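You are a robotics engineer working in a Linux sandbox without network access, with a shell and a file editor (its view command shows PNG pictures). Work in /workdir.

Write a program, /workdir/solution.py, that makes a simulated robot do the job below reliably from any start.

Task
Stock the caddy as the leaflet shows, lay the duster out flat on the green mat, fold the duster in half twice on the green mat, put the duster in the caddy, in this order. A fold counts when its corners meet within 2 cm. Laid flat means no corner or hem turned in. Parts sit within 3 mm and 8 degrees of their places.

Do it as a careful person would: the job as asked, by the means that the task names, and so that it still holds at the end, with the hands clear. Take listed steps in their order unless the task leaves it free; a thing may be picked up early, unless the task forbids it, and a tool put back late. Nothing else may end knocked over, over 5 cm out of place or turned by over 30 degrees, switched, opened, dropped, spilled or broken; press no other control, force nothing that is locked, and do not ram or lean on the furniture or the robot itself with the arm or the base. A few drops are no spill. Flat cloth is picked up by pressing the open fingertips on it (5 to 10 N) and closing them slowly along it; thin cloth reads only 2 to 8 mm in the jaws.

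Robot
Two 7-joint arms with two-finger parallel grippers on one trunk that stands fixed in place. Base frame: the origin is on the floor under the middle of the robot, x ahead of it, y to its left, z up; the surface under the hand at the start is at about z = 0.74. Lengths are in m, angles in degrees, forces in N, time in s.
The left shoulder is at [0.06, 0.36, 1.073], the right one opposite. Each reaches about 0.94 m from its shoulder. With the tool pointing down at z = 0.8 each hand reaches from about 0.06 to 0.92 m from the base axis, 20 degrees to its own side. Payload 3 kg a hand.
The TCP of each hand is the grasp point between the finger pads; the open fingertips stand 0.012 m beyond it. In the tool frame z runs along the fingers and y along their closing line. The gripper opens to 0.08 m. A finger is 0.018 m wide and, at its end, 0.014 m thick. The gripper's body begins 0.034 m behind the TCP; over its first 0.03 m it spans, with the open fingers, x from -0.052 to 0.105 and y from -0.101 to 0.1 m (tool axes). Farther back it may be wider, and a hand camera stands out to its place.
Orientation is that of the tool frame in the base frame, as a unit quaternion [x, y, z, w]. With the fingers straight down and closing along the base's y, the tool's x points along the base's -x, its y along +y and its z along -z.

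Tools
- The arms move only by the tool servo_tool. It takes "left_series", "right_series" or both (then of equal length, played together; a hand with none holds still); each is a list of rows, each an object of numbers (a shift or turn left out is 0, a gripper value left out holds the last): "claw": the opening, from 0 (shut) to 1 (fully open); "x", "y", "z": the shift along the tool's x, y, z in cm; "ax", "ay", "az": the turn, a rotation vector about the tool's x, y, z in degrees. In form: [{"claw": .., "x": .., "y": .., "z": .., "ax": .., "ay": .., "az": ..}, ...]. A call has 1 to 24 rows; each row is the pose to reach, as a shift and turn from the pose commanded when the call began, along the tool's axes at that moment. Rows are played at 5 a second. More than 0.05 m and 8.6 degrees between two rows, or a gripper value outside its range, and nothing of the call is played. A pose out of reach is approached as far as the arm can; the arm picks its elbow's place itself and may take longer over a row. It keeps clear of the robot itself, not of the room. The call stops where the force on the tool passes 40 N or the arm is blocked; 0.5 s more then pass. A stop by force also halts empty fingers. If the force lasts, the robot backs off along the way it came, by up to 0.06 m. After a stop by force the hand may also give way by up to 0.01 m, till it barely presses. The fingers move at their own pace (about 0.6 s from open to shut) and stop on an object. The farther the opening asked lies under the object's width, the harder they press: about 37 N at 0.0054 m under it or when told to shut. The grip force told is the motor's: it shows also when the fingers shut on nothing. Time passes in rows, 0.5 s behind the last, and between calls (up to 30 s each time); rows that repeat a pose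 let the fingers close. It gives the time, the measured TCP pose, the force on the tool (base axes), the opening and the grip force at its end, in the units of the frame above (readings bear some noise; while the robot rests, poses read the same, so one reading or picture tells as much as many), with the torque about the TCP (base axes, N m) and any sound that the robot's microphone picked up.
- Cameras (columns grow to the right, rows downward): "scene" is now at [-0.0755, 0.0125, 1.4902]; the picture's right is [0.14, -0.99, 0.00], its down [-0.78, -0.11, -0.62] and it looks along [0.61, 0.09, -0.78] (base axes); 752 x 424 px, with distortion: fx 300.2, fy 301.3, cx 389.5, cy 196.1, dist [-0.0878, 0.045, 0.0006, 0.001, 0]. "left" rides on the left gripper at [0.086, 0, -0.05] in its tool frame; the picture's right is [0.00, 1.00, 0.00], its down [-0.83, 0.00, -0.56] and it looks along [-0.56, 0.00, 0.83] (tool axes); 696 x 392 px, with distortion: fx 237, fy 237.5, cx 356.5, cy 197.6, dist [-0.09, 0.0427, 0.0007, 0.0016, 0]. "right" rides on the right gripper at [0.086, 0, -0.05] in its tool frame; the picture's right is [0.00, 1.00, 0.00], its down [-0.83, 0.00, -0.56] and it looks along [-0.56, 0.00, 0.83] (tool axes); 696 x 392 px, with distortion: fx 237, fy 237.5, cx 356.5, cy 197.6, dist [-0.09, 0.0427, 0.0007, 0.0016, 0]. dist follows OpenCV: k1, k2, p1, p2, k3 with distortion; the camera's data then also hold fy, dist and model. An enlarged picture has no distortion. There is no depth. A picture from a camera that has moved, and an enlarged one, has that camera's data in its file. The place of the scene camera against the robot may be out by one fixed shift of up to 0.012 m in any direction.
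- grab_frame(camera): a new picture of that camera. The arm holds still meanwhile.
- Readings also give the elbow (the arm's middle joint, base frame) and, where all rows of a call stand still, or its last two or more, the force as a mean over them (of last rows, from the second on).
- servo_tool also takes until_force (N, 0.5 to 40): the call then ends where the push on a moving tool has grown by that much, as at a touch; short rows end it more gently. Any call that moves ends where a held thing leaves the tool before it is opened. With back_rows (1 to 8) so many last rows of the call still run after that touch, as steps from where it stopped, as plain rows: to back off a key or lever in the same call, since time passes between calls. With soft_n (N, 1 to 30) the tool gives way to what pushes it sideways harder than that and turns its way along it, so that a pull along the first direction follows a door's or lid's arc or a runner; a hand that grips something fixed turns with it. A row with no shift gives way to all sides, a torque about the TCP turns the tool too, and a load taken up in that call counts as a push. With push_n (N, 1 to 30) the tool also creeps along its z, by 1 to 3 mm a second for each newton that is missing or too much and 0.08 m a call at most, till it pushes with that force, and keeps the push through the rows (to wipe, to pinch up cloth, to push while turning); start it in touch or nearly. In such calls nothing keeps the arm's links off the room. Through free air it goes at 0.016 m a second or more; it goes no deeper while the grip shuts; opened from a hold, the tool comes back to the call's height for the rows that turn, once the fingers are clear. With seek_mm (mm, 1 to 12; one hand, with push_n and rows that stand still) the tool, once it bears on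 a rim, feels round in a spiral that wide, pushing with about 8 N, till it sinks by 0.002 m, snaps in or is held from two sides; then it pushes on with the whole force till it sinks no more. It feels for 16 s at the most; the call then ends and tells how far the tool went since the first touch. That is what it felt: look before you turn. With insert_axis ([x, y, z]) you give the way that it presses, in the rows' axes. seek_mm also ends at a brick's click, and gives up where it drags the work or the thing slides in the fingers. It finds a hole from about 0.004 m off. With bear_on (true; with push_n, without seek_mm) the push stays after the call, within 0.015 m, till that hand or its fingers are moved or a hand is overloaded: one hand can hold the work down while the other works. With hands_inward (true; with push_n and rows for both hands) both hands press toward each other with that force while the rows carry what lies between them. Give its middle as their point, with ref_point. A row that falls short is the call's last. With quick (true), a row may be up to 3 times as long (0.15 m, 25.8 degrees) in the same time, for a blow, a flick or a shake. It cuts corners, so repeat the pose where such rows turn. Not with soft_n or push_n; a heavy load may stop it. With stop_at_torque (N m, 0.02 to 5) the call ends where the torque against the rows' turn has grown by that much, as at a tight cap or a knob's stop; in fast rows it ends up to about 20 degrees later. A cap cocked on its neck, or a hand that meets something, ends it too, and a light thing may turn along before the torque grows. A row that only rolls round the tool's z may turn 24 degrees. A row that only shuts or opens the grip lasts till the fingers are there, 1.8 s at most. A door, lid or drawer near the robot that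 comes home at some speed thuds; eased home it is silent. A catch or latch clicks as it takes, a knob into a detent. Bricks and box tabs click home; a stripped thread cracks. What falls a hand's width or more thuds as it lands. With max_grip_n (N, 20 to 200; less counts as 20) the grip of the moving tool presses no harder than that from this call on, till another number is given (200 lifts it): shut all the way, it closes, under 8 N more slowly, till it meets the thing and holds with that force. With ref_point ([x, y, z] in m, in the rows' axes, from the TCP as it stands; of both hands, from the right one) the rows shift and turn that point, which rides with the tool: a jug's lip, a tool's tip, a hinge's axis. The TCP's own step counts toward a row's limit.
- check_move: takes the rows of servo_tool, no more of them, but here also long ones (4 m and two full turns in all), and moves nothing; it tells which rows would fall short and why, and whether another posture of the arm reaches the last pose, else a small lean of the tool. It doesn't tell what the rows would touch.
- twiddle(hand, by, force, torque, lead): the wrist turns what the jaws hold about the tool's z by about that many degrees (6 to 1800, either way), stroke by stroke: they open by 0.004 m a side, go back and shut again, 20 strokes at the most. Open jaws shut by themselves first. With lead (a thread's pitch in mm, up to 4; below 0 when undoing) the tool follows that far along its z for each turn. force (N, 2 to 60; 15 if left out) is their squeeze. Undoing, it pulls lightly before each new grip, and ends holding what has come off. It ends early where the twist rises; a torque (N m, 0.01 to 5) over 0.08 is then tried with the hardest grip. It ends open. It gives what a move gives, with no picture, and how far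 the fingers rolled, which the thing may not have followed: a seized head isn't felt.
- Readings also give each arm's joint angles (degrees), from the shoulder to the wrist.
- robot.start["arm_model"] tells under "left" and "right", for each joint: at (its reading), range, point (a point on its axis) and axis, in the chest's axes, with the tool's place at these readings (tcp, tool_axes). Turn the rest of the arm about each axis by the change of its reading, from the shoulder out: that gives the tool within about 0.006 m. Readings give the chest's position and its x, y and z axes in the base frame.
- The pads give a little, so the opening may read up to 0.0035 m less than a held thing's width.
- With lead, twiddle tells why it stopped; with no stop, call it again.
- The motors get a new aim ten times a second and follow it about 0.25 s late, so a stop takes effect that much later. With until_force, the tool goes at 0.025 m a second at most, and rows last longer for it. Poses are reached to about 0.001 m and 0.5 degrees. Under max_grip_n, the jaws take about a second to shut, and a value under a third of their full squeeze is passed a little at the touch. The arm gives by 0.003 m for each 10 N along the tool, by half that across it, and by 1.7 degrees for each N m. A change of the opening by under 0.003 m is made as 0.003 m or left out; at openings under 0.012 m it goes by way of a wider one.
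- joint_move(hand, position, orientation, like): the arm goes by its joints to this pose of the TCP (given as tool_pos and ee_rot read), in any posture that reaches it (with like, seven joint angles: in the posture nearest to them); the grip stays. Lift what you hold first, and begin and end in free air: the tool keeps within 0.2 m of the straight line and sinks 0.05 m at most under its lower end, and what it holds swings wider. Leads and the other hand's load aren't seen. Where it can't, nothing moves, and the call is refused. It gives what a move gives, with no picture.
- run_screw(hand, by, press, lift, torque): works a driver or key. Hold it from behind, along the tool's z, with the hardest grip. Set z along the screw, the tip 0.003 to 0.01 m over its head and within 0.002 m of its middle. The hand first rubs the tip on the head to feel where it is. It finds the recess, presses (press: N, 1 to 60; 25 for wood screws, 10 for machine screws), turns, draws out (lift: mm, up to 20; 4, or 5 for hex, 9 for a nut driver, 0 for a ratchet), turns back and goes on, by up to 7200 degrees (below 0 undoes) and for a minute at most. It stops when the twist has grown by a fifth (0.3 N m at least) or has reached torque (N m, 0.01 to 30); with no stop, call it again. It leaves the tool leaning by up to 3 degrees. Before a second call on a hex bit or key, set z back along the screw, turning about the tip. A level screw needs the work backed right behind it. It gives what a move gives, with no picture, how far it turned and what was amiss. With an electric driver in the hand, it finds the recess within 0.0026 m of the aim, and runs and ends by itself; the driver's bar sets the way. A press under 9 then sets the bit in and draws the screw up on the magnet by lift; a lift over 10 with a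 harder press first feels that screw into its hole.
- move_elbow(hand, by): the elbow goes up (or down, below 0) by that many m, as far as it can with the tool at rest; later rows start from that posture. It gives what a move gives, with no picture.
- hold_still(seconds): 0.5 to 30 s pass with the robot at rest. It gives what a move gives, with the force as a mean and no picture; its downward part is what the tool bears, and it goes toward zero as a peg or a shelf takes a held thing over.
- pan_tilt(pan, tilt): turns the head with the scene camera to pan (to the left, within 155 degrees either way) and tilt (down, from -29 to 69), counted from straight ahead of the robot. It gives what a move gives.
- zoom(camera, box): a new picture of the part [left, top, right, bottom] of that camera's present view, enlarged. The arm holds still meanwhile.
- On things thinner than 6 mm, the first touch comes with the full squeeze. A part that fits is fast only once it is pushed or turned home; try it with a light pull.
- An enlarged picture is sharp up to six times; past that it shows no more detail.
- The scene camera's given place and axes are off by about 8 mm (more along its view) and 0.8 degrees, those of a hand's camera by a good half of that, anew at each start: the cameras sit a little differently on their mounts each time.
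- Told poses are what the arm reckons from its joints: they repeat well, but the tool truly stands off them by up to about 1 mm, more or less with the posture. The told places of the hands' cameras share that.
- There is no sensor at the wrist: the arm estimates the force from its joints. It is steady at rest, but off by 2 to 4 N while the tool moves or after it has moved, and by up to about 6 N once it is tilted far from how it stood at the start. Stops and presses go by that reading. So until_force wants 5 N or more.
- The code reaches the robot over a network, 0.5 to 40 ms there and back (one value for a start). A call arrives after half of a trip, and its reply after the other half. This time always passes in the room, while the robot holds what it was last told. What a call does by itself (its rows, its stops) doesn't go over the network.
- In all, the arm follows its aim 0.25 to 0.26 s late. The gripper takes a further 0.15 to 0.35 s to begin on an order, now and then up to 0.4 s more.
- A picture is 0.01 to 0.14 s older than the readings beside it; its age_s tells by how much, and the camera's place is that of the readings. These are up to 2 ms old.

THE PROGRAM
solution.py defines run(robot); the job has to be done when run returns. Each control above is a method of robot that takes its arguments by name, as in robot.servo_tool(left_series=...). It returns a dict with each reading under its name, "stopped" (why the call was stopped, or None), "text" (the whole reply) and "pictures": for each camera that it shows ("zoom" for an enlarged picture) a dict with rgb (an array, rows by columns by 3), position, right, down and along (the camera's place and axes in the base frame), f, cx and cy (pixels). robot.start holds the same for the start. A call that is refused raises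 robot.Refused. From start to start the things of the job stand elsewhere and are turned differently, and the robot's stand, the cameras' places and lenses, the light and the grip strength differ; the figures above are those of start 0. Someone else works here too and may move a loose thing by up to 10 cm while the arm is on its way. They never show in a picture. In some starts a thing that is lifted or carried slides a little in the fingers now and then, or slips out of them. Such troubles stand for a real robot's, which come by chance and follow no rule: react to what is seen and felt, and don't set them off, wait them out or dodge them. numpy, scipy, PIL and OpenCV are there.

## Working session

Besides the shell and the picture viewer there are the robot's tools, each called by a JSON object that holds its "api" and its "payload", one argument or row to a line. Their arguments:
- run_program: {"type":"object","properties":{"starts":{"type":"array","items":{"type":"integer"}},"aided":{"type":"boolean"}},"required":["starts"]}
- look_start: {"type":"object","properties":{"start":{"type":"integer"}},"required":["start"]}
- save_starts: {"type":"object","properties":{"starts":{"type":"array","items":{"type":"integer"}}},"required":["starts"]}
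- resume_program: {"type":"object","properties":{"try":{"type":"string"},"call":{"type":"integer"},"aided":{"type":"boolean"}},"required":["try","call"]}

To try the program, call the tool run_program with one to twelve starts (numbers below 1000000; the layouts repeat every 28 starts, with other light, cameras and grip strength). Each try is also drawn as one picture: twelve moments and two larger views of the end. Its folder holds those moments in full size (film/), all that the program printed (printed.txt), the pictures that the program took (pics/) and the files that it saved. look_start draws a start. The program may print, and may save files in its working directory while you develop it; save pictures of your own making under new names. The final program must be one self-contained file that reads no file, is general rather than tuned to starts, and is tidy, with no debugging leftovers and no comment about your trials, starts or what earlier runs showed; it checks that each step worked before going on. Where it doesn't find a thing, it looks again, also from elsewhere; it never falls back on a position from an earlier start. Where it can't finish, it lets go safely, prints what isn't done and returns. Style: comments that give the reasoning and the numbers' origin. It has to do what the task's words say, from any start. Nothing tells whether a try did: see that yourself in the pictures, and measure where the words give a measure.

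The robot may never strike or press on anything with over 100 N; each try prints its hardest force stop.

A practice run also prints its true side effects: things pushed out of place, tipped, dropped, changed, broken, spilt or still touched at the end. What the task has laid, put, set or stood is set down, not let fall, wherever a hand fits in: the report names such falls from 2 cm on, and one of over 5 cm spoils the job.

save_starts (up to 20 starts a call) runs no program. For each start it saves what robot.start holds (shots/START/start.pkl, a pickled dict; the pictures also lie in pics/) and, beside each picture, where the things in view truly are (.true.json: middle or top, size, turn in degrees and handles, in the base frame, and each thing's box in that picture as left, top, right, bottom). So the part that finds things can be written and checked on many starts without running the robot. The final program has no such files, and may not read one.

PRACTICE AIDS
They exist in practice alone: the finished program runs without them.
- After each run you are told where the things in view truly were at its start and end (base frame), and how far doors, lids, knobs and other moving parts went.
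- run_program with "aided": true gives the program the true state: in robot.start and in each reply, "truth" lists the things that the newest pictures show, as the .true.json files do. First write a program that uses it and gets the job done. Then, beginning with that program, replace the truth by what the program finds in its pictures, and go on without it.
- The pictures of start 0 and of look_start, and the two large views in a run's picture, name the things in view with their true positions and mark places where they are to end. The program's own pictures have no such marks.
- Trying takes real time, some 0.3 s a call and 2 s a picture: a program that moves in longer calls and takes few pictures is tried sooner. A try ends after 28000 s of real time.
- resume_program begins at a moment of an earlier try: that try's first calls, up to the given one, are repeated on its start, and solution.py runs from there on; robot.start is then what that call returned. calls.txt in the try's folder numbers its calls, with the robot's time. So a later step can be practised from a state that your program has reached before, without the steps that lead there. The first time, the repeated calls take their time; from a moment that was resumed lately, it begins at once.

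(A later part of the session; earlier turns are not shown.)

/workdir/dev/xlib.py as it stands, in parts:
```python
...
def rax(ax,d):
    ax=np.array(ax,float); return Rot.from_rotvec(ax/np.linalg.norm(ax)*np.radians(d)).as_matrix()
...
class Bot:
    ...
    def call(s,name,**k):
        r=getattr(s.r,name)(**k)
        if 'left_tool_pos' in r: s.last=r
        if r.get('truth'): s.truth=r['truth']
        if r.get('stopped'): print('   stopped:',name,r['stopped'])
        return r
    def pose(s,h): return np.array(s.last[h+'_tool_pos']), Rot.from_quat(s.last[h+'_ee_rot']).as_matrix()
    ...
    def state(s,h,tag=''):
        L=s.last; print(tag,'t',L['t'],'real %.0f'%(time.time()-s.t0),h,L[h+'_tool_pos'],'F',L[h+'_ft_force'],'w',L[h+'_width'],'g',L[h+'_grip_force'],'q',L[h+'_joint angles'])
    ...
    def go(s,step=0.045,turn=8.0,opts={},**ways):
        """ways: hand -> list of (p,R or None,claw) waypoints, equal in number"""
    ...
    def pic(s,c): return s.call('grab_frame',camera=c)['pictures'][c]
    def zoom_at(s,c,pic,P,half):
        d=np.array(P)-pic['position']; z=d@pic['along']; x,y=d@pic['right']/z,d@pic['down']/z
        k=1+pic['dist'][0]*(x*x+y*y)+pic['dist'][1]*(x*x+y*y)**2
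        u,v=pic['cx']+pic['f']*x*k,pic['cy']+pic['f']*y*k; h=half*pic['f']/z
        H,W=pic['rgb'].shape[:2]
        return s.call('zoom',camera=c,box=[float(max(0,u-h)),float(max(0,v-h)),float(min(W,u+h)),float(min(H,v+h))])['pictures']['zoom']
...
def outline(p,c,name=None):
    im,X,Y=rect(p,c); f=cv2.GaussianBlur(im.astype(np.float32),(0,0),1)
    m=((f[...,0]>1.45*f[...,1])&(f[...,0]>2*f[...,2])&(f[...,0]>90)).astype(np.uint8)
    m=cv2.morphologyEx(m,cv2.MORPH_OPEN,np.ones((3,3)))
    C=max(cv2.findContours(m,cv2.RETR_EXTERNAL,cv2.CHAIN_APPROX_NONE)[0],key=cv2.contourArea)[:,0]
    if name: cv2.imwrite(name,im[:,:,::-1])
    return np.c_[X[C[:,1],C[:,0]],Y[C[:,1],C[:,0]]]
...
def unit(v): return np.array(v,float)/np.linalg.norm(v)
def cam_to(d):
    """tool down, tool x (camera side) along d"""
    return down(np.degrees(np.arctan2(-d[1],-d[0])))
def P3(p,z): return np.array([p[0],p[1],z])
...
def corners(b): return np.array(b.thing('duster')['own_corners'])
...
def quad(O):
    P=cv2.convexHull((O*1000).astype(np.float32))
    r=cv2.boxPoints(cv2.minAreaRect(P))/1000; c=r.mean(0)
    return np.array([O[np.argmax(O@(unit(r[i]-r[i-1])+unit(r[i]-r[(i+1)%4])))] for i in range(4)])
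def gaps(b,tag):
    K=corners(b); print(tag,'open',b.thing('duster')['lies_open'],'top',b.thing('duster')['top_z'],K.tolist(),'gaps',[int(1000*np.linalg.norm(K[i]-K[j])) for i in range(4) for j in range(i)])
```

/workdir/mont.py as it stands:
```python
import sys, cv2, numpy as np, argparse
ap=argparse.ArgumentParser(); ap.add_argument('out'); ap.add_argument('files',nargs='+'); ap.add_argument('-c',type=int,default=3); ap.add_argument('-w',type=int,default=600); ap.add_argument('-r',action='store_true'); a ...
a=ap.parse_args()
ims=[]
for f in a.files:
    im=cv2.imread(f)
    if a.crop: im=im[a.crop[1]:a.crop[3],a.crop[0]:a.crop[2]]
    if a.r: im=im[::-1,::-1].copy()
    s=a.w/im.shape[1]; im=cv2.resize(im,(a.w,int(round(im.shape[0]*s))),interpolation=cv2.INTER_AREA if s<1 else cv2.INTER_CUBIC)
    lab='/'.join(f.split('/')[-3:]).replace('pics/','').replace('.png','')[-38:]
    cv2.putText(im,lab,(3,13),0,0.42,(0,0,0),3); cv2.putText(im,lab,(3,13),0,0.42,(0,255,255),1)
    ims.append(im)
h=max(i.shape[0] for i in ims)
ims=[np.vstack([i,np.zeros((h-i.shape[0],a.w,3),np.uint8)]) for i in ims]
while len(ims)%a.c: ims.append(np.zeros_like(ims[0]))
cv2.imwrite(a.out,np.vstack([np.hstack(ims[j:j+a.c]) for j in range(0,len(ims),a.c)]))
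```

View /workdir/start0/pics/000_scene.png

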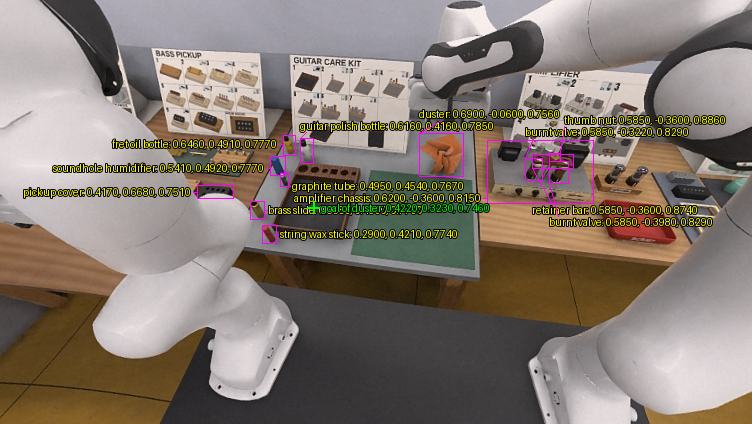

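View /workdir/view/scenes0.png

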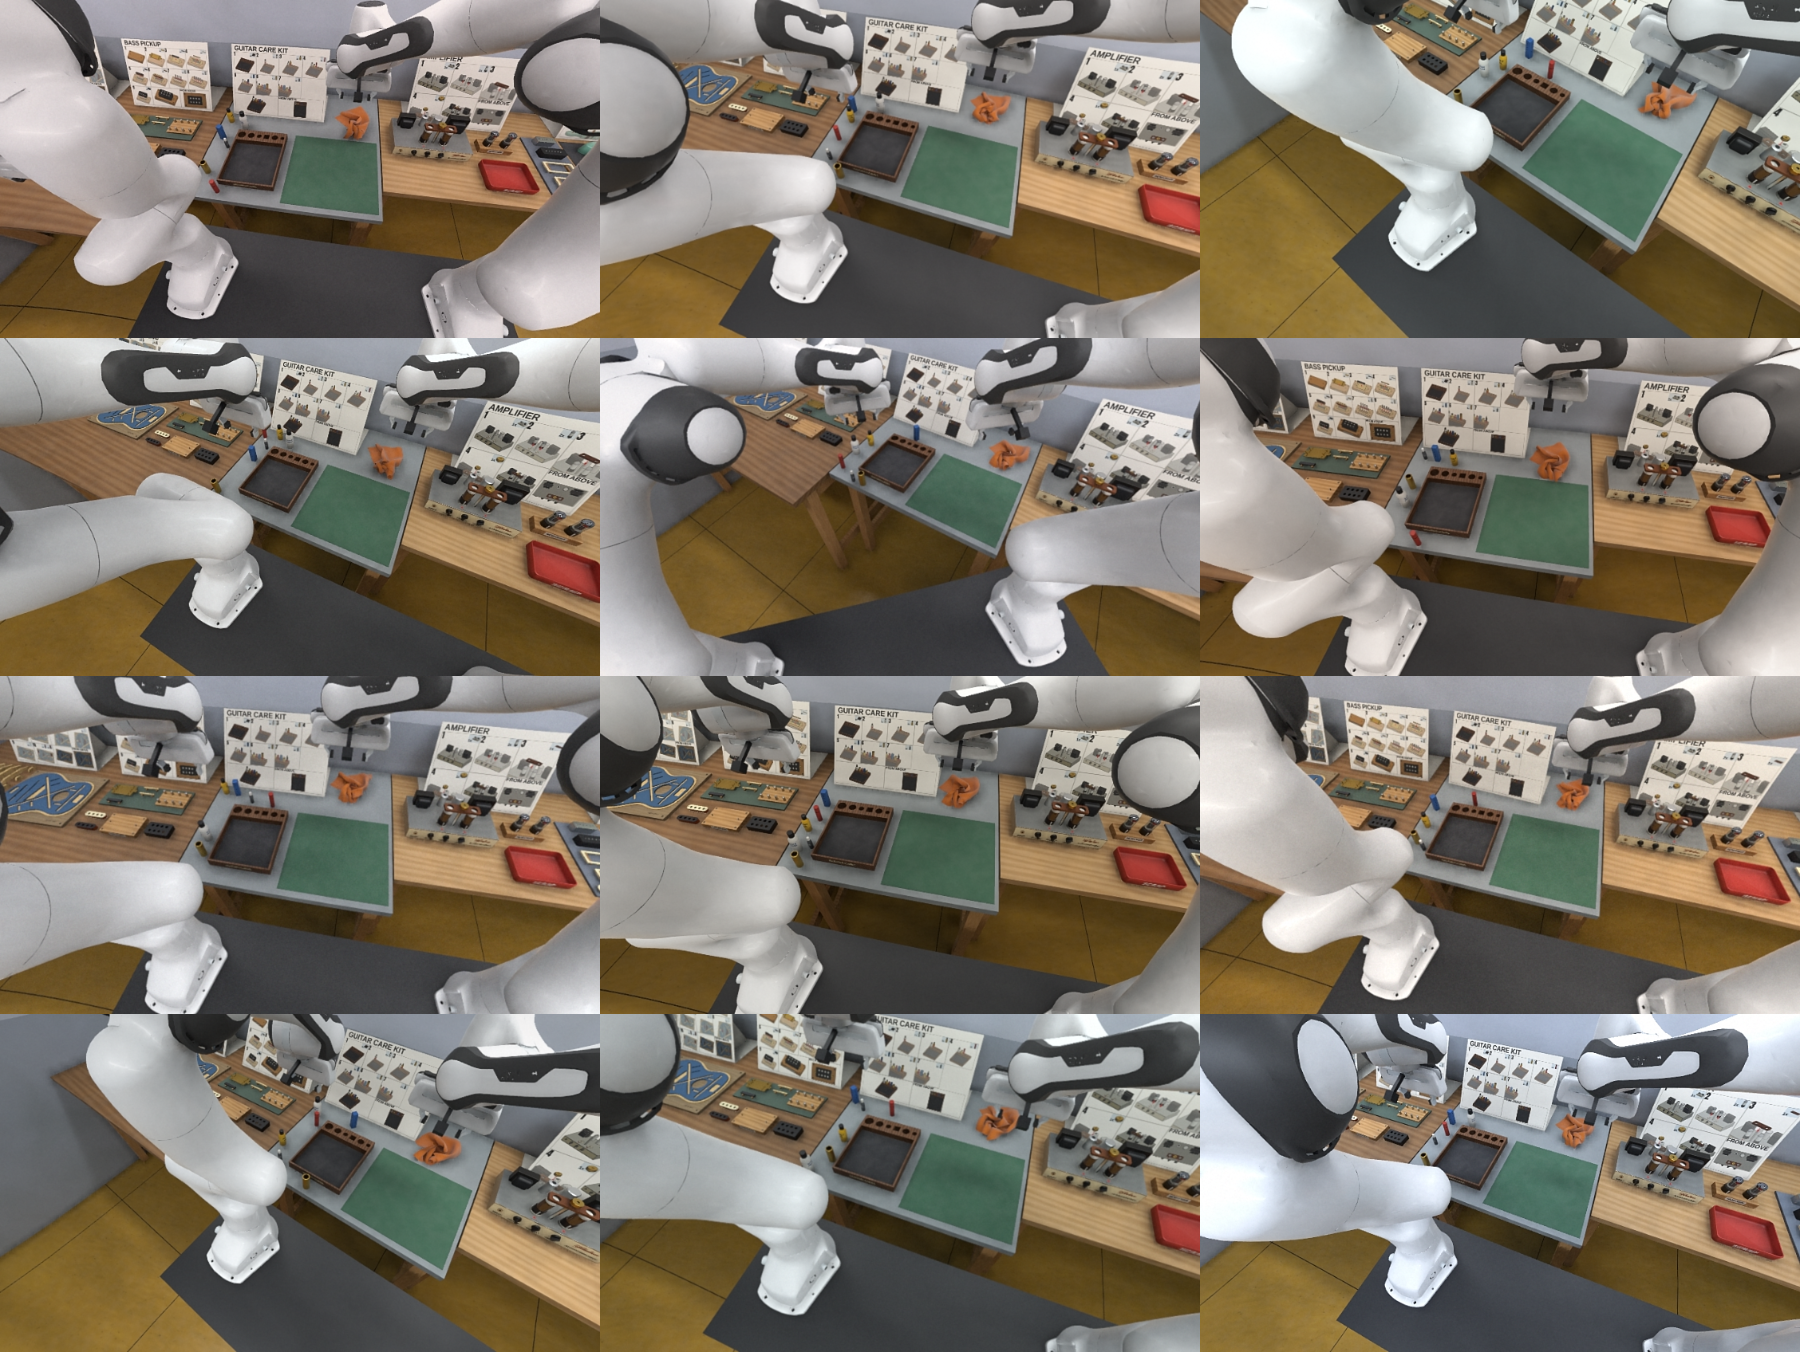

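```bash
cd /workdir && for i in 1 2 3 4 5; do echo "--- e$i"; cat dev/e$i.py; done; ls runs/017_start0 runs/016_start0; cat runs/015_start0/printed.txt; cat shots/0/pics/*scene*.true.json | head -c 3000
```

```text
--- e1
def run(robot):
    b=Bot(robot); S=robot.start['pictures']['scene']
    t=b.duster(); c=np.array(t['own_corners'][0])
    b.go(left=[([0.15,0.70,1.05],down(0))])
    d=np.array(t['centre'])-c; d[2]=0; d/=np.linalg.norm(d)
    g=c+d*0.015
    yaw=np.degrees(np.arctan2(d[1],d[0]))
    yaw=(yaw+90)%180-90
    print(c,g,yaw)
    b.go(right=[([g[0],g[1],0.85],down(yaw),0.5)]); b.pic('right')
    b.go(right=[([g[0],g[1],0.77],down(yaw),0.5)]); b.pic('right'); b.state('right')
    b.pinch('right'); b.pic('right'); b.duster()
    b.go(right=[([g[0],g[1],0.85],None)],step=0.02); b.state('right'); b.pic('right'); b.duster()
    b.go(right=[([0.55,0,1.0],None),([0.45,0,1.2],down(90))],step=0.03); b.state('right'); b.pic('right');
    S=b.pic('scene'); b.duster(); b.zoom_at('scene',S,[0.45,0,1.0],0.25)
    b.state('right')
--- e2
def topview(b,h,c=(0.437,0.017),yaw=0,H=0.36):
    R=rz(yaw)@rax([0,1,0],24)@DOWN
    cam=np.array([c[0],c[1],0.742+H]); p=cam-R@np.array([0.086,0,-0.05])
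    b.go(**{h:[(p,R,1.0)]}); P=b.pic(h); return b.zoom_at(h,P,[c[0],c[1],0.742],0.19)
def run(robot):
    b=Bot(robot)
    for i in range(3):
        b.call('hold_still',seconds=1); S=b.pic('scene'); b.duster()
    b.zoom_at('scene',S,[0.45,0,1.0],0.2)
    # lay down: tip trails along tool -x
    b.go(right=[([0.56,-0.09,1.11],down(-45))],step=0.03); b.call('hold_still',seconds=1); b.pic('scene'); b.duster()
    b.go(right=[([0.53,-0.06,1.03],None),([0.33,0.13,0.79],None),([0.32,0.14,0.76],None)],step=0.02); b.pic('scene'); b.duster()
    b.go(right=[(None,None,0.4),(None,None,0.4),(None,None,0.4),([0.32,0.14,0.85],None,0.4)],step=0.02)
    topview(b,'right'); b.duster(); b.state('right')
--- e3
def run(robot):
    b=Bot(robot); c=(0.437,0.017)
    P=b.pic('right'); O=outline(P,c,'o1.png'); t=b.duster()
    A=np.array(t['own_corners'][0][:2]); C=np.array(t['own_corners'][2][:2])
    ax=unit(C-A); nrm=np.array([ax[1],-ax[0]])
    Q=O[np.argmax((O-A)@nrm)]; print('A',A,'Q',Q,np.linalg.norm(Q-A))
    e=unit(Q-A); inw=np.array([-e[1],e[0]])
    gA=A+ax*0.02; gQ=Q-e*0.012+inw*0.012
    jump(b,"right",P3(gQ,0.88),cam_to(e))
    jump(b,"left",[0.42,0.3,1.05],cam_to(-e)); b.go(left=[(P3(gA,0.88),cam_to(-e),0.5)],right=[(None,None,0.5)])
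    b.go(left=[(P3(gA,0.757),None)],right=[(P3(gQ,0.757),None)],step=0.03); b.pic('left'); b.pic('right')
    pinch2(b,['left','right'],0.5); b.pic('left'); b.pic('right')
    L=np.linalg.norm(gQ-gA)
    b.go(left=[(P3(gA,1.03),None),([0.55,0.017+L/2,1.03],cam_to([0,1]))],right=[(P3(gQ,1.03),None),([0.55,0.017-L/2,1.03],cam_to([0,-1]))],step=0.035)
    S=b.pic('scene'); b.zoom_at('scene',S,[0.55,0.017,0.92],0.2); b.duster(); b.state('left'); b.state('right')
    b.go(left=[([0.54,0.017+L/2,0.96],None),([0.33,0.017+L/2,0.78],None),([0.30,0.017+L/2,0.76],None)],right=[([0.54,0.017-L/2,0.96],None),([0.33,0.017-L/2,0.78],None),([0.30,0.017-L/2,0.76],None)],step=0.025)
    b.go(right=[(None,None,0.4)]*3+[([0.30,0.017-L/2,0.9],None)])
    P=topview(b,'right',(0.46,-0.03)); outline(P,c,'o2.png'); b.duster(); b.state('right')
--- e4
def run(robot):
    b=Bot(robot); c=(0.437,0.017)
    gD=b.pose('left')[0][:2]; gC=b.pose('right')[0][:2]; e=unit(gD-gC); inw=np.array([-e[1],e[0]])
    L=np.linalg.norm(gD-gC); yl,yr=c[1]+L/2,c[1]-L/2; print(L)
    glide(b,left=[(P3(gD+inw*0.05,1.0),None),([0.61,yl,1.04],cam_to([0,1]))],right=[(P3(gC+inw*0.05,1.0),None),([0.61,yr,1.04],cam_to([0,-1]))],speed=0.15,hold=4)
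    S=b.pic('scene'); b.zoom_at('scene',S,[0.6,0.017,0.92],0.2); b.duster(); b.state('left'); b.state('right')
    w=[(0.62,1.0),(0.57,0.97),(0.37,0.775),(0.345,0.757),(0.325,0.757)]
    glide(b,left=[([x,yl,z],None) for x,z in w],right=[([x,yr,z],None) for x,z in w],speed=0.11); b.pic('left'); b.pic('right'); b.duster()
    b.go(left=[(None,None,0.4)]*4,right=[(None,None,0.4)]*4);b.pic('left'); b.pic('right'); b.duster()
    w=[(0.285,0.757),(0.275,0.80),(0.30,0.88)]
    glide(b,left=[([x,yl,z],None) for x,z in w],right=[([x,yr,z],None) for x,z in w],speed=0.08)
    b.go(left=[([0.42,0.35,1.0],None)],right=[([0.4,yr,0.95],None)])
    P=topview(b,'right'); outline(P,c,'o2.png'); b.duster(); b.state('right')
--- e5
def run(robot):
    b=Bot(robot); h='right'; p0,R0=b.pose(h); b.state(h,'start')
    def st(tag):
        L=b.last; print(tag,L[h+'_tool_pos'],L[h+'_ee_rot'],'F',L[h+'_ft_force'],'M',L[h+'_moment'],'w',L[h+'_width'],'g',L[h+'_grip_force'])
    for i in range(4):
        b.call('servo_tool',right_series=[dict(z=0.1)]*3); st('down 1mm')
    for w in (0.42,0.34,0.26,0.18,0.1,0):
        b.call('servo_tool',right_series=[dict(claw=w)]*3); st('close')
    b.pic('right')
    b.call('servo_tool',right_series=[dict(z=-0.5)]*3); st('up'); b.duster()
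runs/016_start0:
calls.txt
film
film.png
pics
printed.txt
solution.py

runs/017_start0:
calls.txt
film
film.png
pics
printed.txt
solution.py
[[ 0.553  0.124]
 [ 0.526 -0.121]
 [ 0.275 -0.105]
 [ 0.302  0.139]]
pinch t 117.8 real 14 left [0.533, 0.1104, 0.7554] F [1.6, -0.8, 5.7] w 0.0015 g 36.8 q [20.6, 32.6, 6.0, 127.9, -9.8, 19.5, -61.7]
pinch t 120.7 real 22 right [0.51, -0.103, 0.7558] F [1.3, -0.2, 5.9] w 0.0017 g 36.7 q [33.6, 30.8, -3.1, 131.3, 5.6, 17.6, -57.9]
 duster {'centre': [0.418, 0.008, 0.744], 'corners': [[0.287, -0.112, 0.751], [0.509, -0.115, 0.752], [0.536, 0.129, 0.742], [0.306, 0.141, 0.743]], 'top_z': 0.755, 'own_corners': [[0.535, 0.124, 0.751], [0.509, -0.113, 0.742], [0.287, -0.112, 0.751], [0.306, 0.141, 0.743]], 'lies_open': 0.9}
 duster {'centre': [0.351, 0.01, 0.748], 'corners': [[0.282, -0.111, 0.742], [0.394, -0.122, 0.748], [0.416, 0.134, 0.754], [0.306, 0.141, 0.743]], 'top_z': 0.772, 'own_corners': [[0.321, 0.133, 0.753], [0.294, -0.101, 0.744], [0.282, -0.111, 0.742], [0.306, 0.141, 0.743]], 'lies_open': 0.46}
 duster {'centre': [0.357, 0.01, 0.744], 'corners': [[0.283, -0.111, 0.748], [0.409, -0.123, 0.747], [0.433, 0.133, 0.744], [0.306, 0.141, 0.743]], 'top_z': 0.753, 'own_corners': [[0.309, 0.137, 0.745], [0.309, -0.099, 0.752], [0.283, -0.111, 0.748], [0.306, 0.141, 0.743]], 'lies_open': 0.51}
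 duster {'centre': [0.355, 0.011, 0.744], 'corners': [[0.283, -0.111, 0.746], [0.402, -0.122, 0.754], [0.433, 0.133, 0.743], [0.306, 0.141, 0.743]], 'top_z': 0.756, 'own_corners': [[0.308, 0.139, 0.746], [0.289, -0.099, 0.756], [0.283, -0.111, 0.746], [0.306, 0.141, 0.743]], 'lies_open': 0.51}
 t 135.1 real 60 right [0.4957, 0.0174, 1.0208] F [-0.8, 0.5, -2.0] w 0.0795 g 0.1 q [49.1, 19.8, -14.7, 98.0, 18.2, 83.8, 29.2]
gaps [ 0.002 -0.002  0.003] [0.006 0.012 0.01 ]
{"time_s": 0.0, "things": [{"name": "graphite tube", "centre": [0.495, 0.454, 0.767], "size": [0.015, 0.015, 0.054], "yaw": -4.0, "tilt": 0, "foot_top_z": [0.74, 0.794], "box": [280, 173, 288, 186]}, {"name": "brass slide", "centre": [0.368, 0.49, 0.77], "size": [0.024, 0.024, 0.06], "yaw": 4.0, "tilt": 0, "foot_top_z": [0.74, 0.8], "box": [250, 201, 264, 219]}, {"name": "fret oil bottle", "centre": [0.646, 0.491, 0.777], "size": [0.026, 0.026, 0.074], "yaw": -171.0, "tilt": 0, "foot_top_z": [0.74, 0.814], "box": [283, 135, 295, 155]}, {"name": "string wax stick", "centre": [0.29, 0.421, 0.774], "size": [0.018, 0.018, 0.068], "yaw": -73.0, "tilt": 0, "foot_top_z": [0.74, 0.808], "box": [262, 225, 276, 243]}, {"name": "guitar polish bottle", "centre": [0.616, 0.416, 0.785], "size": [0.032, 0.032, 0.09], "yaw": 46.0, "tilt": 0, "foot_top_z": [0.74, 0.83], "box": [300, 138, 313, 163]}, {"name": "soundhole humidifier", "centre": [0.541, 0.492, 0.777], "size": [0.021, 0.021, 0.074], "yaw": 73.0, "tilt": 0, "foot_top_z": [0.74, 0.814], "box": [270, 156, 285, 175]}, {"name": "duster", "centre": [0.69, -0.06, 0.756], "corners": [[0.599, -0.012, 0.75], [0.614, -0.091, 0.749], [0.811, -0.088, 0.741], [0.726, 0.032, 0.745]], "top_z": 0.801, "own_corners": [[0.599, -0.012, 0.75], [0.599, -0.071, 0.744], [0.789, -0.057,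 0.741], [0.726, 0.032, 0.745]], "lies_open": 0.31, "box": [419, 133, 463, 176]}, {"name": "green mat", "top": [0.437, 0.017, 0.742], "size": [0.34, 0.32], "yaw": 90.0}, {"name": "caddy", "top": [0.422, 0.323, 0.746], "size": [0.194, 0.19], "yaw": 90.0}, {"name": "burnt valve", "centre": [0.585, -0.322, 0.829], "size": [0.032, 0.032, 0.086], "yaw": -90.0, "tilt": 0, "foot_top_z": [0.786, 0.872], "box": [525, 158, 542, 180]}, {"name": "thumb nut", "centre": [0.585, -0.36, 0.886], "size": [0.026, 0.026, 0.015], "yaw": -90.0, "tilt": 0, "foot_top_z": [0.878, 0.893], "box": [549, 153, 560, 161]}, {"name": "retainer bar", "centre": [0.585, -0.36, 0.874], "size": [0.112, 0.032, 0.008], "yaw": -90.0, "tilt": 0, "foot_top_z": [0.87, 0.878], "box": [532, 154, 573, 168]}, {"name": "pickup cover", "centre": [0.417, 0.668, 0.751], "size": [0.096, 0.052, 0.022], "yaw": -90.0, "tilt": 0, "foot_top_z": [0.74, 0.761], "box": [197, 185, 233, 198]}, {"name": "amplifier chassis", "centre": [0.62, -0.36, 0.815], "size": [0.3, 0.174, 0.15], "yaw": -90.0, "tilt": 0, "foot_top_z": [0.74, 0.89], "box": [487, 140, 593, 203]}, {"name": "burnt valve", "centre": [0.585, -0.398, 0.829], "size": [0.032, 0.032, 0.086], "yaw": -90.0, "tilt": 0, "foot_top_z": [0.786, 0.872], "box": [549, 161, 568, 183]}, {"name": "black coil", "centre": [0.389, 0.968, 0.746], "size": [0.088, 0.022, 0.013], "yaw": -90.0, "tilt": 0, "foot_top_z": [0.74, 0.753]}]}
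```

```bash
cd /workdir && cat runs/016_start0/printed.txt; ls runs/016_start0/pics runs/015_start0/pics | head -60; python3 mont.py view/m.png runs/016_start0/pics/*right.png runs/016_start0/pics/*zoom.png -c 3 -w 620
```

```text
[[ 0.2765 -0.1175]
 [ 0.3945 -0.1325]
 [ 0.4255  0.1265]
 [ 0.3025  0.1345]]
offset [0.0035 0.0065]
pinch t 141.6 real 16 right [0.3667, 0.1187, 0.7568] F [-1.6, 2.2, 4.5] w 0.0085 g 10.4 q [66.7, 35.9, -8.2, 120.9, 11.6, 23.4, 53.1]
pinched open 0.48 top 0.769 [[0.314, 0.125, 0.749], [0.293, -0.081, 0.756], [0.289, -0.103, 0.746], [0.306, 0.142, 0.743]] gaps [207, 229, 24, 19, 223, 245]
mid open 0.38 top 0.827 [[0.304, -0.01, 0.785], [0.293, -0.081, 0.756], [0.289, -0.103, 0.746], [0.295, 0.115, 0.757]] gaps [77, 101, 24, 128, 196, 218]
down open 0.28 top 0.772 [[0.298, -0.112, 0.745], [0.294, -0.082, 0.757], [0.289, -0.104, 0.746], [0.27, 0.014, 0.75]] gaps [32, 12, 25, 129, 99, 119]
open open 0.29 top 0.771 [[0.303, -0.099, 0.744], [0.293, -0.082, 0.756], [0.289, -0.103, 0.746], [0.27, 0.021, 0.744]] gaps [23, 14, 23, 124, 106, 125]
end open 0.29 top 0.769 [[0.294, -0.101, 0.744], [0.291, -0.083, 0.755], [0.289, -0.104, 0.743], [0.27, 0.021, 0.744]] gaps [21, 5, 24, 124, 106, 126]
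runs/015_start0/pics:
104_right.json
104_right.png
105_right.json
105_right.png
112_left.json
112_left.png
113_right.json
113_right.png
115_left.json
115_left.png
116_right.json
116_right.png
118_left.json
118_left.png
120_right.json
120_right.png
125_right.json
125_right.png
126_zoom.json
126_zoom.png

runs/016_start0/pics:
127_zoom.json
127_zoom.png
128_right.json
128_right.png
131_right.json
131_right.png
134_right.json
134_right.png
136_right.json
136_right.png
138_right.json
138_right.png
141_right.json
141_right.png
144_right.json
144_right.png
145_zoom.json
145_zoom.png
```

View /workdir/view/m.png

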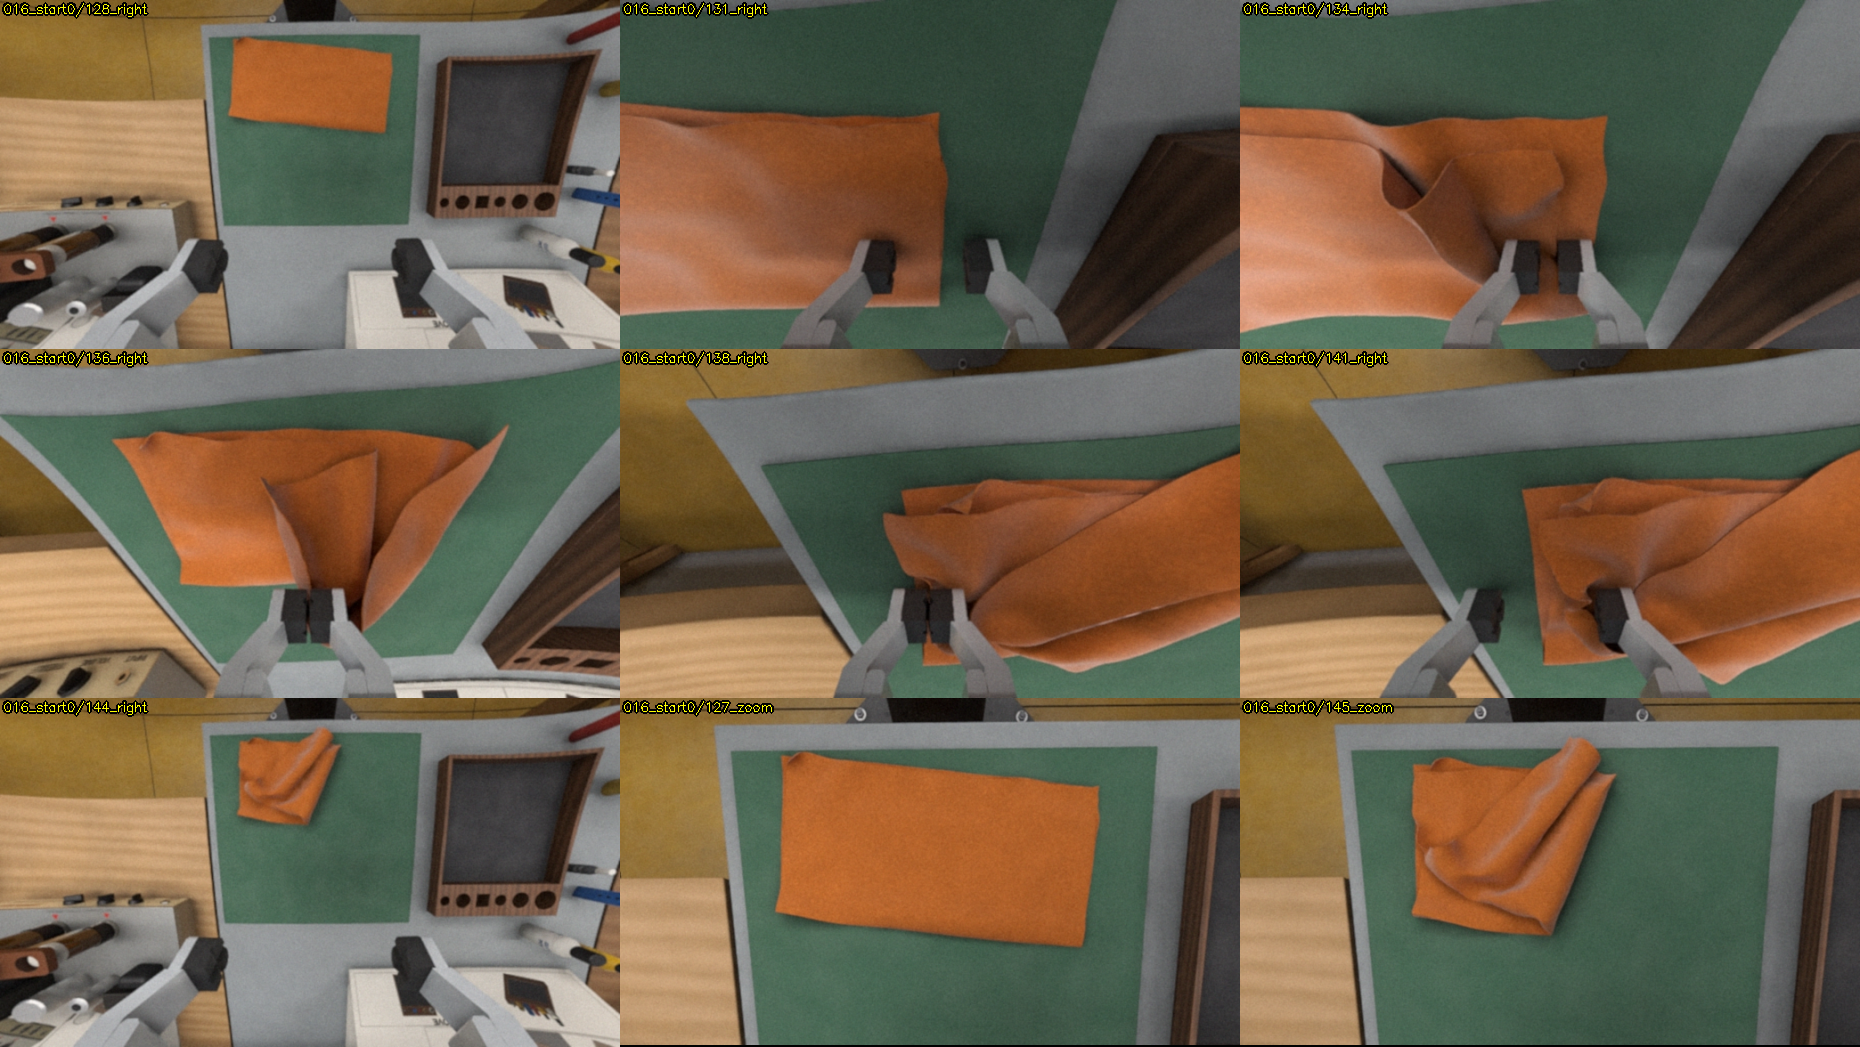

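```bash
cd /workdir && cat >> dev/xlib.py <<'EOF'
def pinch4(b,h,w0,force=7,n=6,pre=2,post=3):
    r=b.call('servo_tool',**{h+'_series':[dict(claw=w0)]*pre+[dict(claw=w0*(1-i/n)) for i in range(1,n+1)]+[dict(claw=0)]*post},push_n=force)
    b.state(h,'pinch'); return r
def trial(b,h,edge,inw,camdir,off,tilt,w0,force,tag):
    R=rax(np.cross([0,0,1],P3(inw,0)),-tilt)@cam_to(camdir) if tilt else cam_to(camdir)
    g=edge+inw*off; dz=abs(np.sin(np.radians(tilt)))*(w0*0.04+0.014)
    b.go(**{h:[(P3(g,0.82),R,w0)]}); b.go(**{h:[(P3(g,0.758+dz),None)]},step=0.03)
    print(tag,'z axis',R[:,2]); b.pic(h)
    pinch4(b,h,w0,force); P=b.pic(h)
    p,_=b.pose(h); b.go(**{h:[(p+P3(inw*0.008,0.035),None)]},step=0.015); P=b.pic(h); b.state(h,'lift'); b.zoom_at(h,P,b.pose(h)[0]-[0,0,0.01],0.05); gaps(b,tag)
    b.go(**{h:[(p+[0,0,0.002],None),(None,None,0.5),(None,None,0.5),(None,None,0.5),(p+[0,0,0.06],None)]},step=0.02)
EOF
cat > dev/e9.py <<'EOF'
def run(robot):
    b=Bot(robot); c=(0.437,0.017); h='right'
    P=b.pic('right'); K=corners(b)[:,:2]; Q=quad(outline(P,c))
    Q=Q[np.argsort(Q[:,1])]; Lq=Q[2:][np.argsort(Q[2:,0])]; Rq=Q[:2][np.argsort(Q[:2,0])]
    off=K[3]-Lq[0]; Lq+=off; Rq+=off
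    inw=unit(Rq.mean(0)-Lq.mean(0)); e=unit(Lq[0]-Lq[1])
    trial(b,h,Lq.mean(0),inw,e,0.022,0,0.4,8,'both on cloth')
    trial(b,h,Rq.mean(0),-inw,e,0.006,5,0.4,8,'tilt 5')
EOF
cat dev/xlib.py dev/e9.py > solution.py
```

```text
(no output)
```

{"api": "resume_program", "payload": {
  "try": "runs/015_start0",
  "call": 95,
  "aided": true
}}

```text
start 0: the program ran to its end; ended at 157 s after 19 calls; force stops 0; side effects: none; picture: runs/018_start0/film.png
truly, at the start (base frame, m): graphite tube middle [0.495, 0.454, 0.767], turned -4.0 degrees; brass slide middle [0.368, 0.49, 0.77], turned 4.0 degrees; fret oil bottle middle [0.646, 0.491, 0.777], turned -171.0 degrees; string wax stick middle [0.29, 0.421, 0.774], turned -73.0 degrees; guitar polish bottle middle [0.616, 0.416, 0.785], turned 46.0 degrees; soundhole humidifier middle [0.541, 0.492, 0.777], turned 73.0 degrees; duster middle [0.69, -0.06, 0.756], its own corners [[0.599, -0.012, 0.75], [0.599, -0.071, 0.744], [0.789, -0.057, 0.741], [0.726, 0.032, 0.745]], 31% lying open; green mat top [0.437, 0.017, 0.742], turned 90.0 degrees; caddy top [0.422, 0.323, 0.746], turned 90.0 degrees; burnt valve middle [0.585, -0.322, 0.829], turned -90.0 degrees; thumb nut middle [0.585, -0.36, 0.886], turned -90.0 degrees; retainer bar middle [0.585, -0.36, 0.874], turned -90.0 degrees; pickup cover middle [0.417, 0.668, 0.751], turned -90.0 degrees; amplifier chassis middle [0.62, -0.36, 0.815], turned -90.0 degrees; burnt valve middle [0.585, -0.398, 0.829], turned -90.0 degrees; black coil middle [0.389, 0.968, 0.746], turned -90.0 degrees
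truly, at the end (base frame, m): graphite tube middle [0.495, 0.454, 0.767], turned -4.0 degrees; brass slide middle [0.368, 0.49, 0.77], turned 4.0 degrees; fret oil bottle middle [0.646, 0.491, 0.777], turned -171.0 degrees; string wax stick middle [0.29, 0.421, 0.774], turned -73.0 degrees; guitar polish bottle middle [0.616, 0.416, 0.785], turned 46.0 degrees; soundhole humidifier middle [0.541, 0.492, 0.777], turned 73.0 degrees; duster middle [0.355, 0.019, 0.744], its own corners [[0.318, 0.154, 0.743], [0.288, -0.086, 0.756], [0.286, -0.108, 0.746], [0.306, 0.144, 0.743]], 50% lying open; green mat top [0.437, 0.017, 0.742], turned 90.0 degrees; caddy top [0.422, 0.323, 0.746], turned 90.0 degrees; caddy middle [0.447, 0.323, 0.755], turned -90.0 degrees; amplifier chassis middle [0.62, -0.36, 0.815], turned -90.0 degrees; pickup cover middle [0.417, 0.668, 0.751], turned -90.0 degrees; leaflet middle [0.787, 0.287, 0.873], turned -90.0 degrees
both on cloth z axis [ 0.  0. -1.]
pinch t 144.2 real 31 right [0.3654, 0.1162, 0.7561] F [-2.6, -0.1, 7.1] w 0.0018 g 37.0 q [67.1, 35.8, -8.6, 121.3, 13.1, 23.4, 51.9]
lift t 145.4 real 38 right [0.3637, 0.1075, 0.7866] F [-0.8, 0.4, -0.1] w 0.0018 g 37.4 q [67.8, 30.6, -9.8, 124.3, 11.8, 25.9, 52.5]
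both on cloth open 0.48 top 0.785 [[0.32, 0.143, 0.772], [0.29, -0.086, 0.756], [0.286, -0.108, 0.746], [0.306, 0.143, 0.743]] gaps [231, 254, 24, 32, 229, 251]
tilt 5 z axis [ 0.0095  0.0866 -0.9962]
pinch t 153.6 real 58 right [0.3399, -0.1128, 0.7557] F [-4.0, -2.5, 7.0] w 0.0 g 27.7 q [39.3, 21.1, 9.4, 156.0, 43.0, -0.8, 8.5]
lift t 154.8 real 63 right [0.3415, -0.1053, 0.7877] F [-2.2, -0.7, -1.8] w 0.0 g 27.1 q [49.8, 13.9, -1.3, 158.0, 36.4, 5.1, 16.0]
tilt 5 open 0.5 top 0.756 [[0.318, 0.154, 0.743], [0.288, -0.086, 0.756], [0.286, -0.108, 0.746], [0.306, 0.144, 0.743]] gaps [242, 263, 24, 15, 231, 252]
```

```bash
cd /workdir && python3 mont.py view/m.png runs/018_start0/pics/*.png -c 3 -w 620
```

```text
(no output)
```

View /workdir/view/m.png

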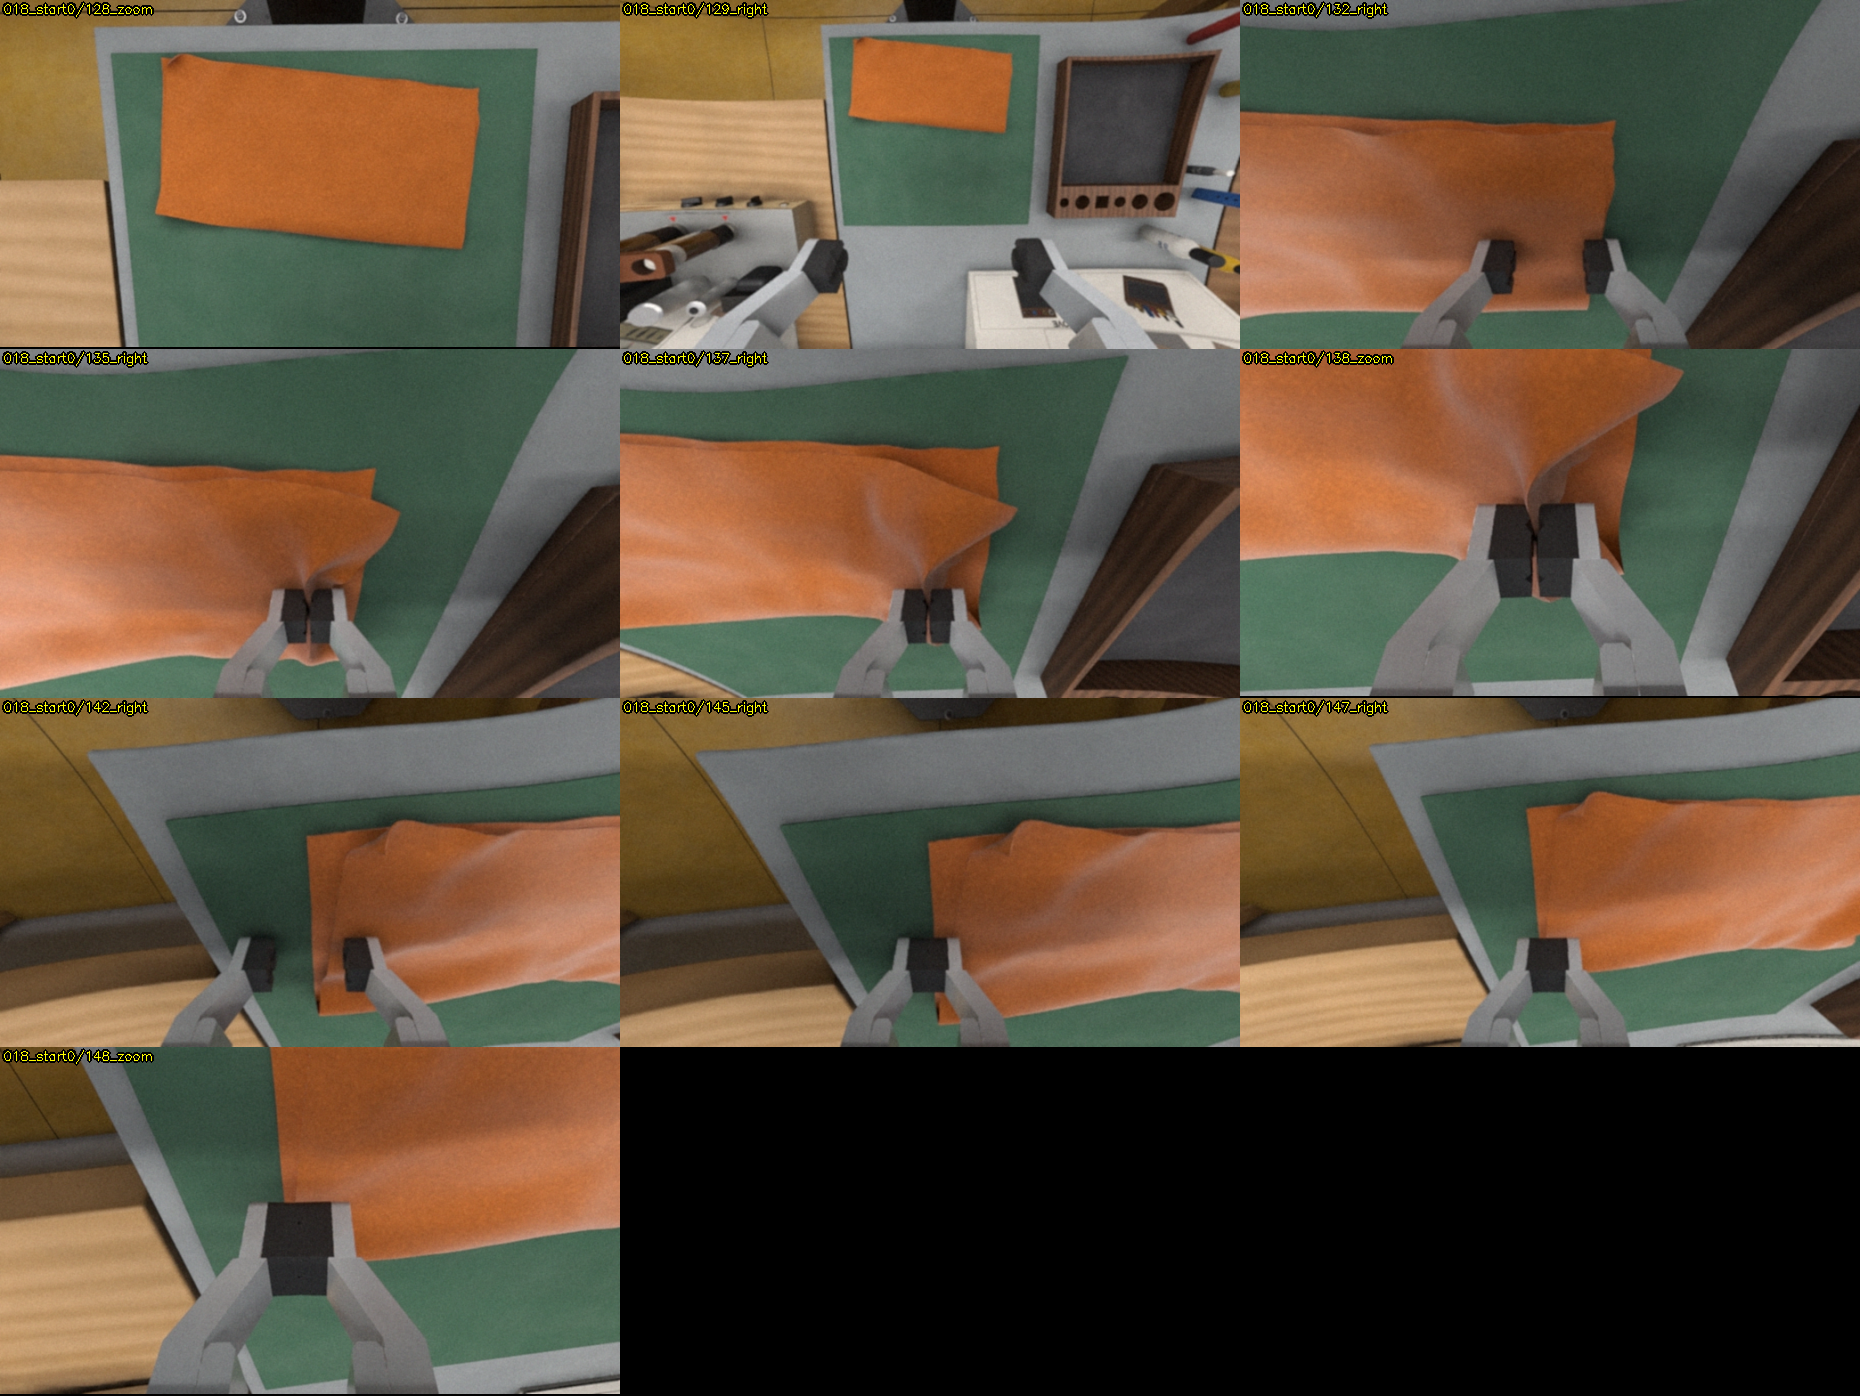

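```bash
cd /workdir && cat > dev/e9.py <<'EOF'
def run(robot):
    b=Bot(robot); c=(0.437,0.017); h='right'
    P=b.pic('right'); K=corners(b)[:,:2]; Q=quad(outline(P,c))
    Q=Q[np.argsort(Q[:,1])]; Lq=Q[2:][np.argsort(Q[2:,0])]; Rq=Q[:2][np.argsort(Q[:2,0])]
    off=K[3]-Lq[0]; Lq+=off; Rq+=off
    inw=unit(Rq.mean(0)-Lq.mean(0)); e=unit(Lq[0]-Lq[1])
    d=unit(inw-e)
    trial(b,h,Lq[0],d,-d,0.018,0,0.8,8,'straddle')
    trial(b,h,Rq.mean(0),-inw,e,0.018,2,0.6,10,'tilt 2')
EOF
cat dev/xlib.py dev/e9.py > solution.py
```

```text
(no output)
```

{"api": "resume_program", "payload": {
  "try": "runs/015_start0",
  "call": 95,
  "aided": true
}}

```text
start 0: the program ran to its end; ended at 159 s after 19 calls; force stops 1, the hardest at 40 N; side effects: none; picture: runs/019_start0/film.png
truly, at the start (base frame, m): graphite tube middle [0.495, 0.454, 0.767], turned -4.0 degrees; brass slide middle [0.368, 0.49, 0.77], turned 4.0 degrees; fret oil bottle middle [0.646, 0.491, 0.777], turned -171.0 degrees; string wax stick middle [0.29, 0.421, 0.774], turned -73.0 degrees; guitar polish bottle middle [0.616, 0.416, 0.785], turned 46.0 degrees; soundhole humidifier middle [0.541, 0.492, 0.777], turned 73.0 degrees; duster middle [0.69, -0.06, 0.756], its own corners [[0.599, -0.012, 0.75], [0.599, -0.071, 0.744], [0.789, -0.057, 0.741], [0.726, 0.032, 0.745]], 31% lying open; green mat top [0.437, 0.017, 0.742], turned 90.0 degrees; caddy top [0.422, 0.323, 0.746], turned 90.0 degrees; burnt valve middle [0.585, -0.322, 0.829], turned -90.0 degrees; thumb nut middle [0.585, -0.36, 0.886], turned -90.0 degrees; retainer bar middle [0.585, -0.36, 0.874], turned -90.0 degrees; pickup cover middle [0.417, 0.668, 0.751], turned -90.0 degrees; amplifier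 chassis middle [0.62, -0.36, 0.815], turned -90.0 degrees; burnt valve middle [0.585, -0.398, 0.829], turned -90.0 degrees; black coil middle [0.389, 0.968, 0.746], turned -90.0 degrees
truly, at the end (base frame, m): graphite tube middle [0.495, 0.454, 0.767], turned -4.0 degrees; brass slide middle [0.368, 0.49, 0.77], turned 4.0 degrees; fret oil bottle middle [0.646, 0.491, 0.777], turned -171.0 degrees; string wax stick middle [0.29, 0.421, 0.774], turned -73.0 degrees; guitar polish bottle middle [0.616, 0.416, 0.785], turned 46.0 degrees; soundhole humidifier middle [0.541, 0.492, 0.777], turned 73.0 degrees; duster middle [0.35, 0.016, 0.745], its own corners [[0.302, 0.14, 0.765], [0.288, -0.096, 0.756], [0.278, -0.098, 0.747], [0.315, 0.128, 0.763]], 48% lying open; green mat top [0.437, 0.017, 0.742], turned 90.0 degrees; caddy top [0.422, 0.323, 0.746], turned 90.0 degrees; caddy middle [0.447, 0.323, 0.755], turned -90.0 degrees; amplifier chassis middle [0.62, -0.36, 0.815], turned -90.0 degrees; pickup cover middle [0.417, 0.668, 0.751], turned -90.0 degrees; leaflet middle [0.787, 0.287, 0.873], turned -90.0 degrees
straddle z axis [ 0.  0. -1.]
pinch t 146.7 real 34 right [0.319, 0.1294, 0.7555] F [1.5, 3.5, 8.1] w 0.0036 g 12.0 q [75.8, 35.0, -11.8, 123.8, 18.0, 22.0, 99.4]
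lift t 147.8 real 43 right [0.3224, 0.1215, 0.7862] F [-2.5, -0.6, -1.2] w 0.0036 g 11.8 q [76.5, 30.1, -13.6, 126.1, 16.4, 25.1, 99.8]
straddle open 0.43 top 0.802 [[0.309, 0.126, 0.799], [0.286, -0.087, 0.756], [0.278, -0.097, 0.747], [0.326, 0.117, 0.796]] gaps [218, 231, 15, 19, 211, 224]
tilt 2 z axis [ 0.0038  0.0347 -0.9994]
   stopped: servo_tool stopped in row 6 (right hand): the force on the tool passed its limit at 40 N (the readings are from after the stop); the commanded pose is now the measured one
pinch t 155.7 real 64 right [0.3422, -0.1007, 0.7563] F [-2.1, -0.1, -0.6] w 0.016 g 0.5 q [44.2, 20.7, 2.3, 156.0, 21.0, 1.4, 29.1]
lift t 156.8 real 69 right [0.343, -0.0929, 0.7902] F [-0.8, -0.8, -0.3] w 0.016 g 0.0 q [51.3, 13.7, -4.6, 157.2, 17.6, 7.5, 33.2]
tilt 2 open 0.48 top 0.765 [[0.302, 0.14, 0.765], [0.288, -0.096, 0.756], [0.278, -0.098, 0.747], [0.315, 0.128, 0.763]] gaps [236, 239, 13, 17, 225, 229]
```

```bash
cd /workdir && python3 mont.py view/m.png $(ls runs/019_start0/pics/*.png | tail -n +3) -c 3 -w 620
```

```text
(no output)
```

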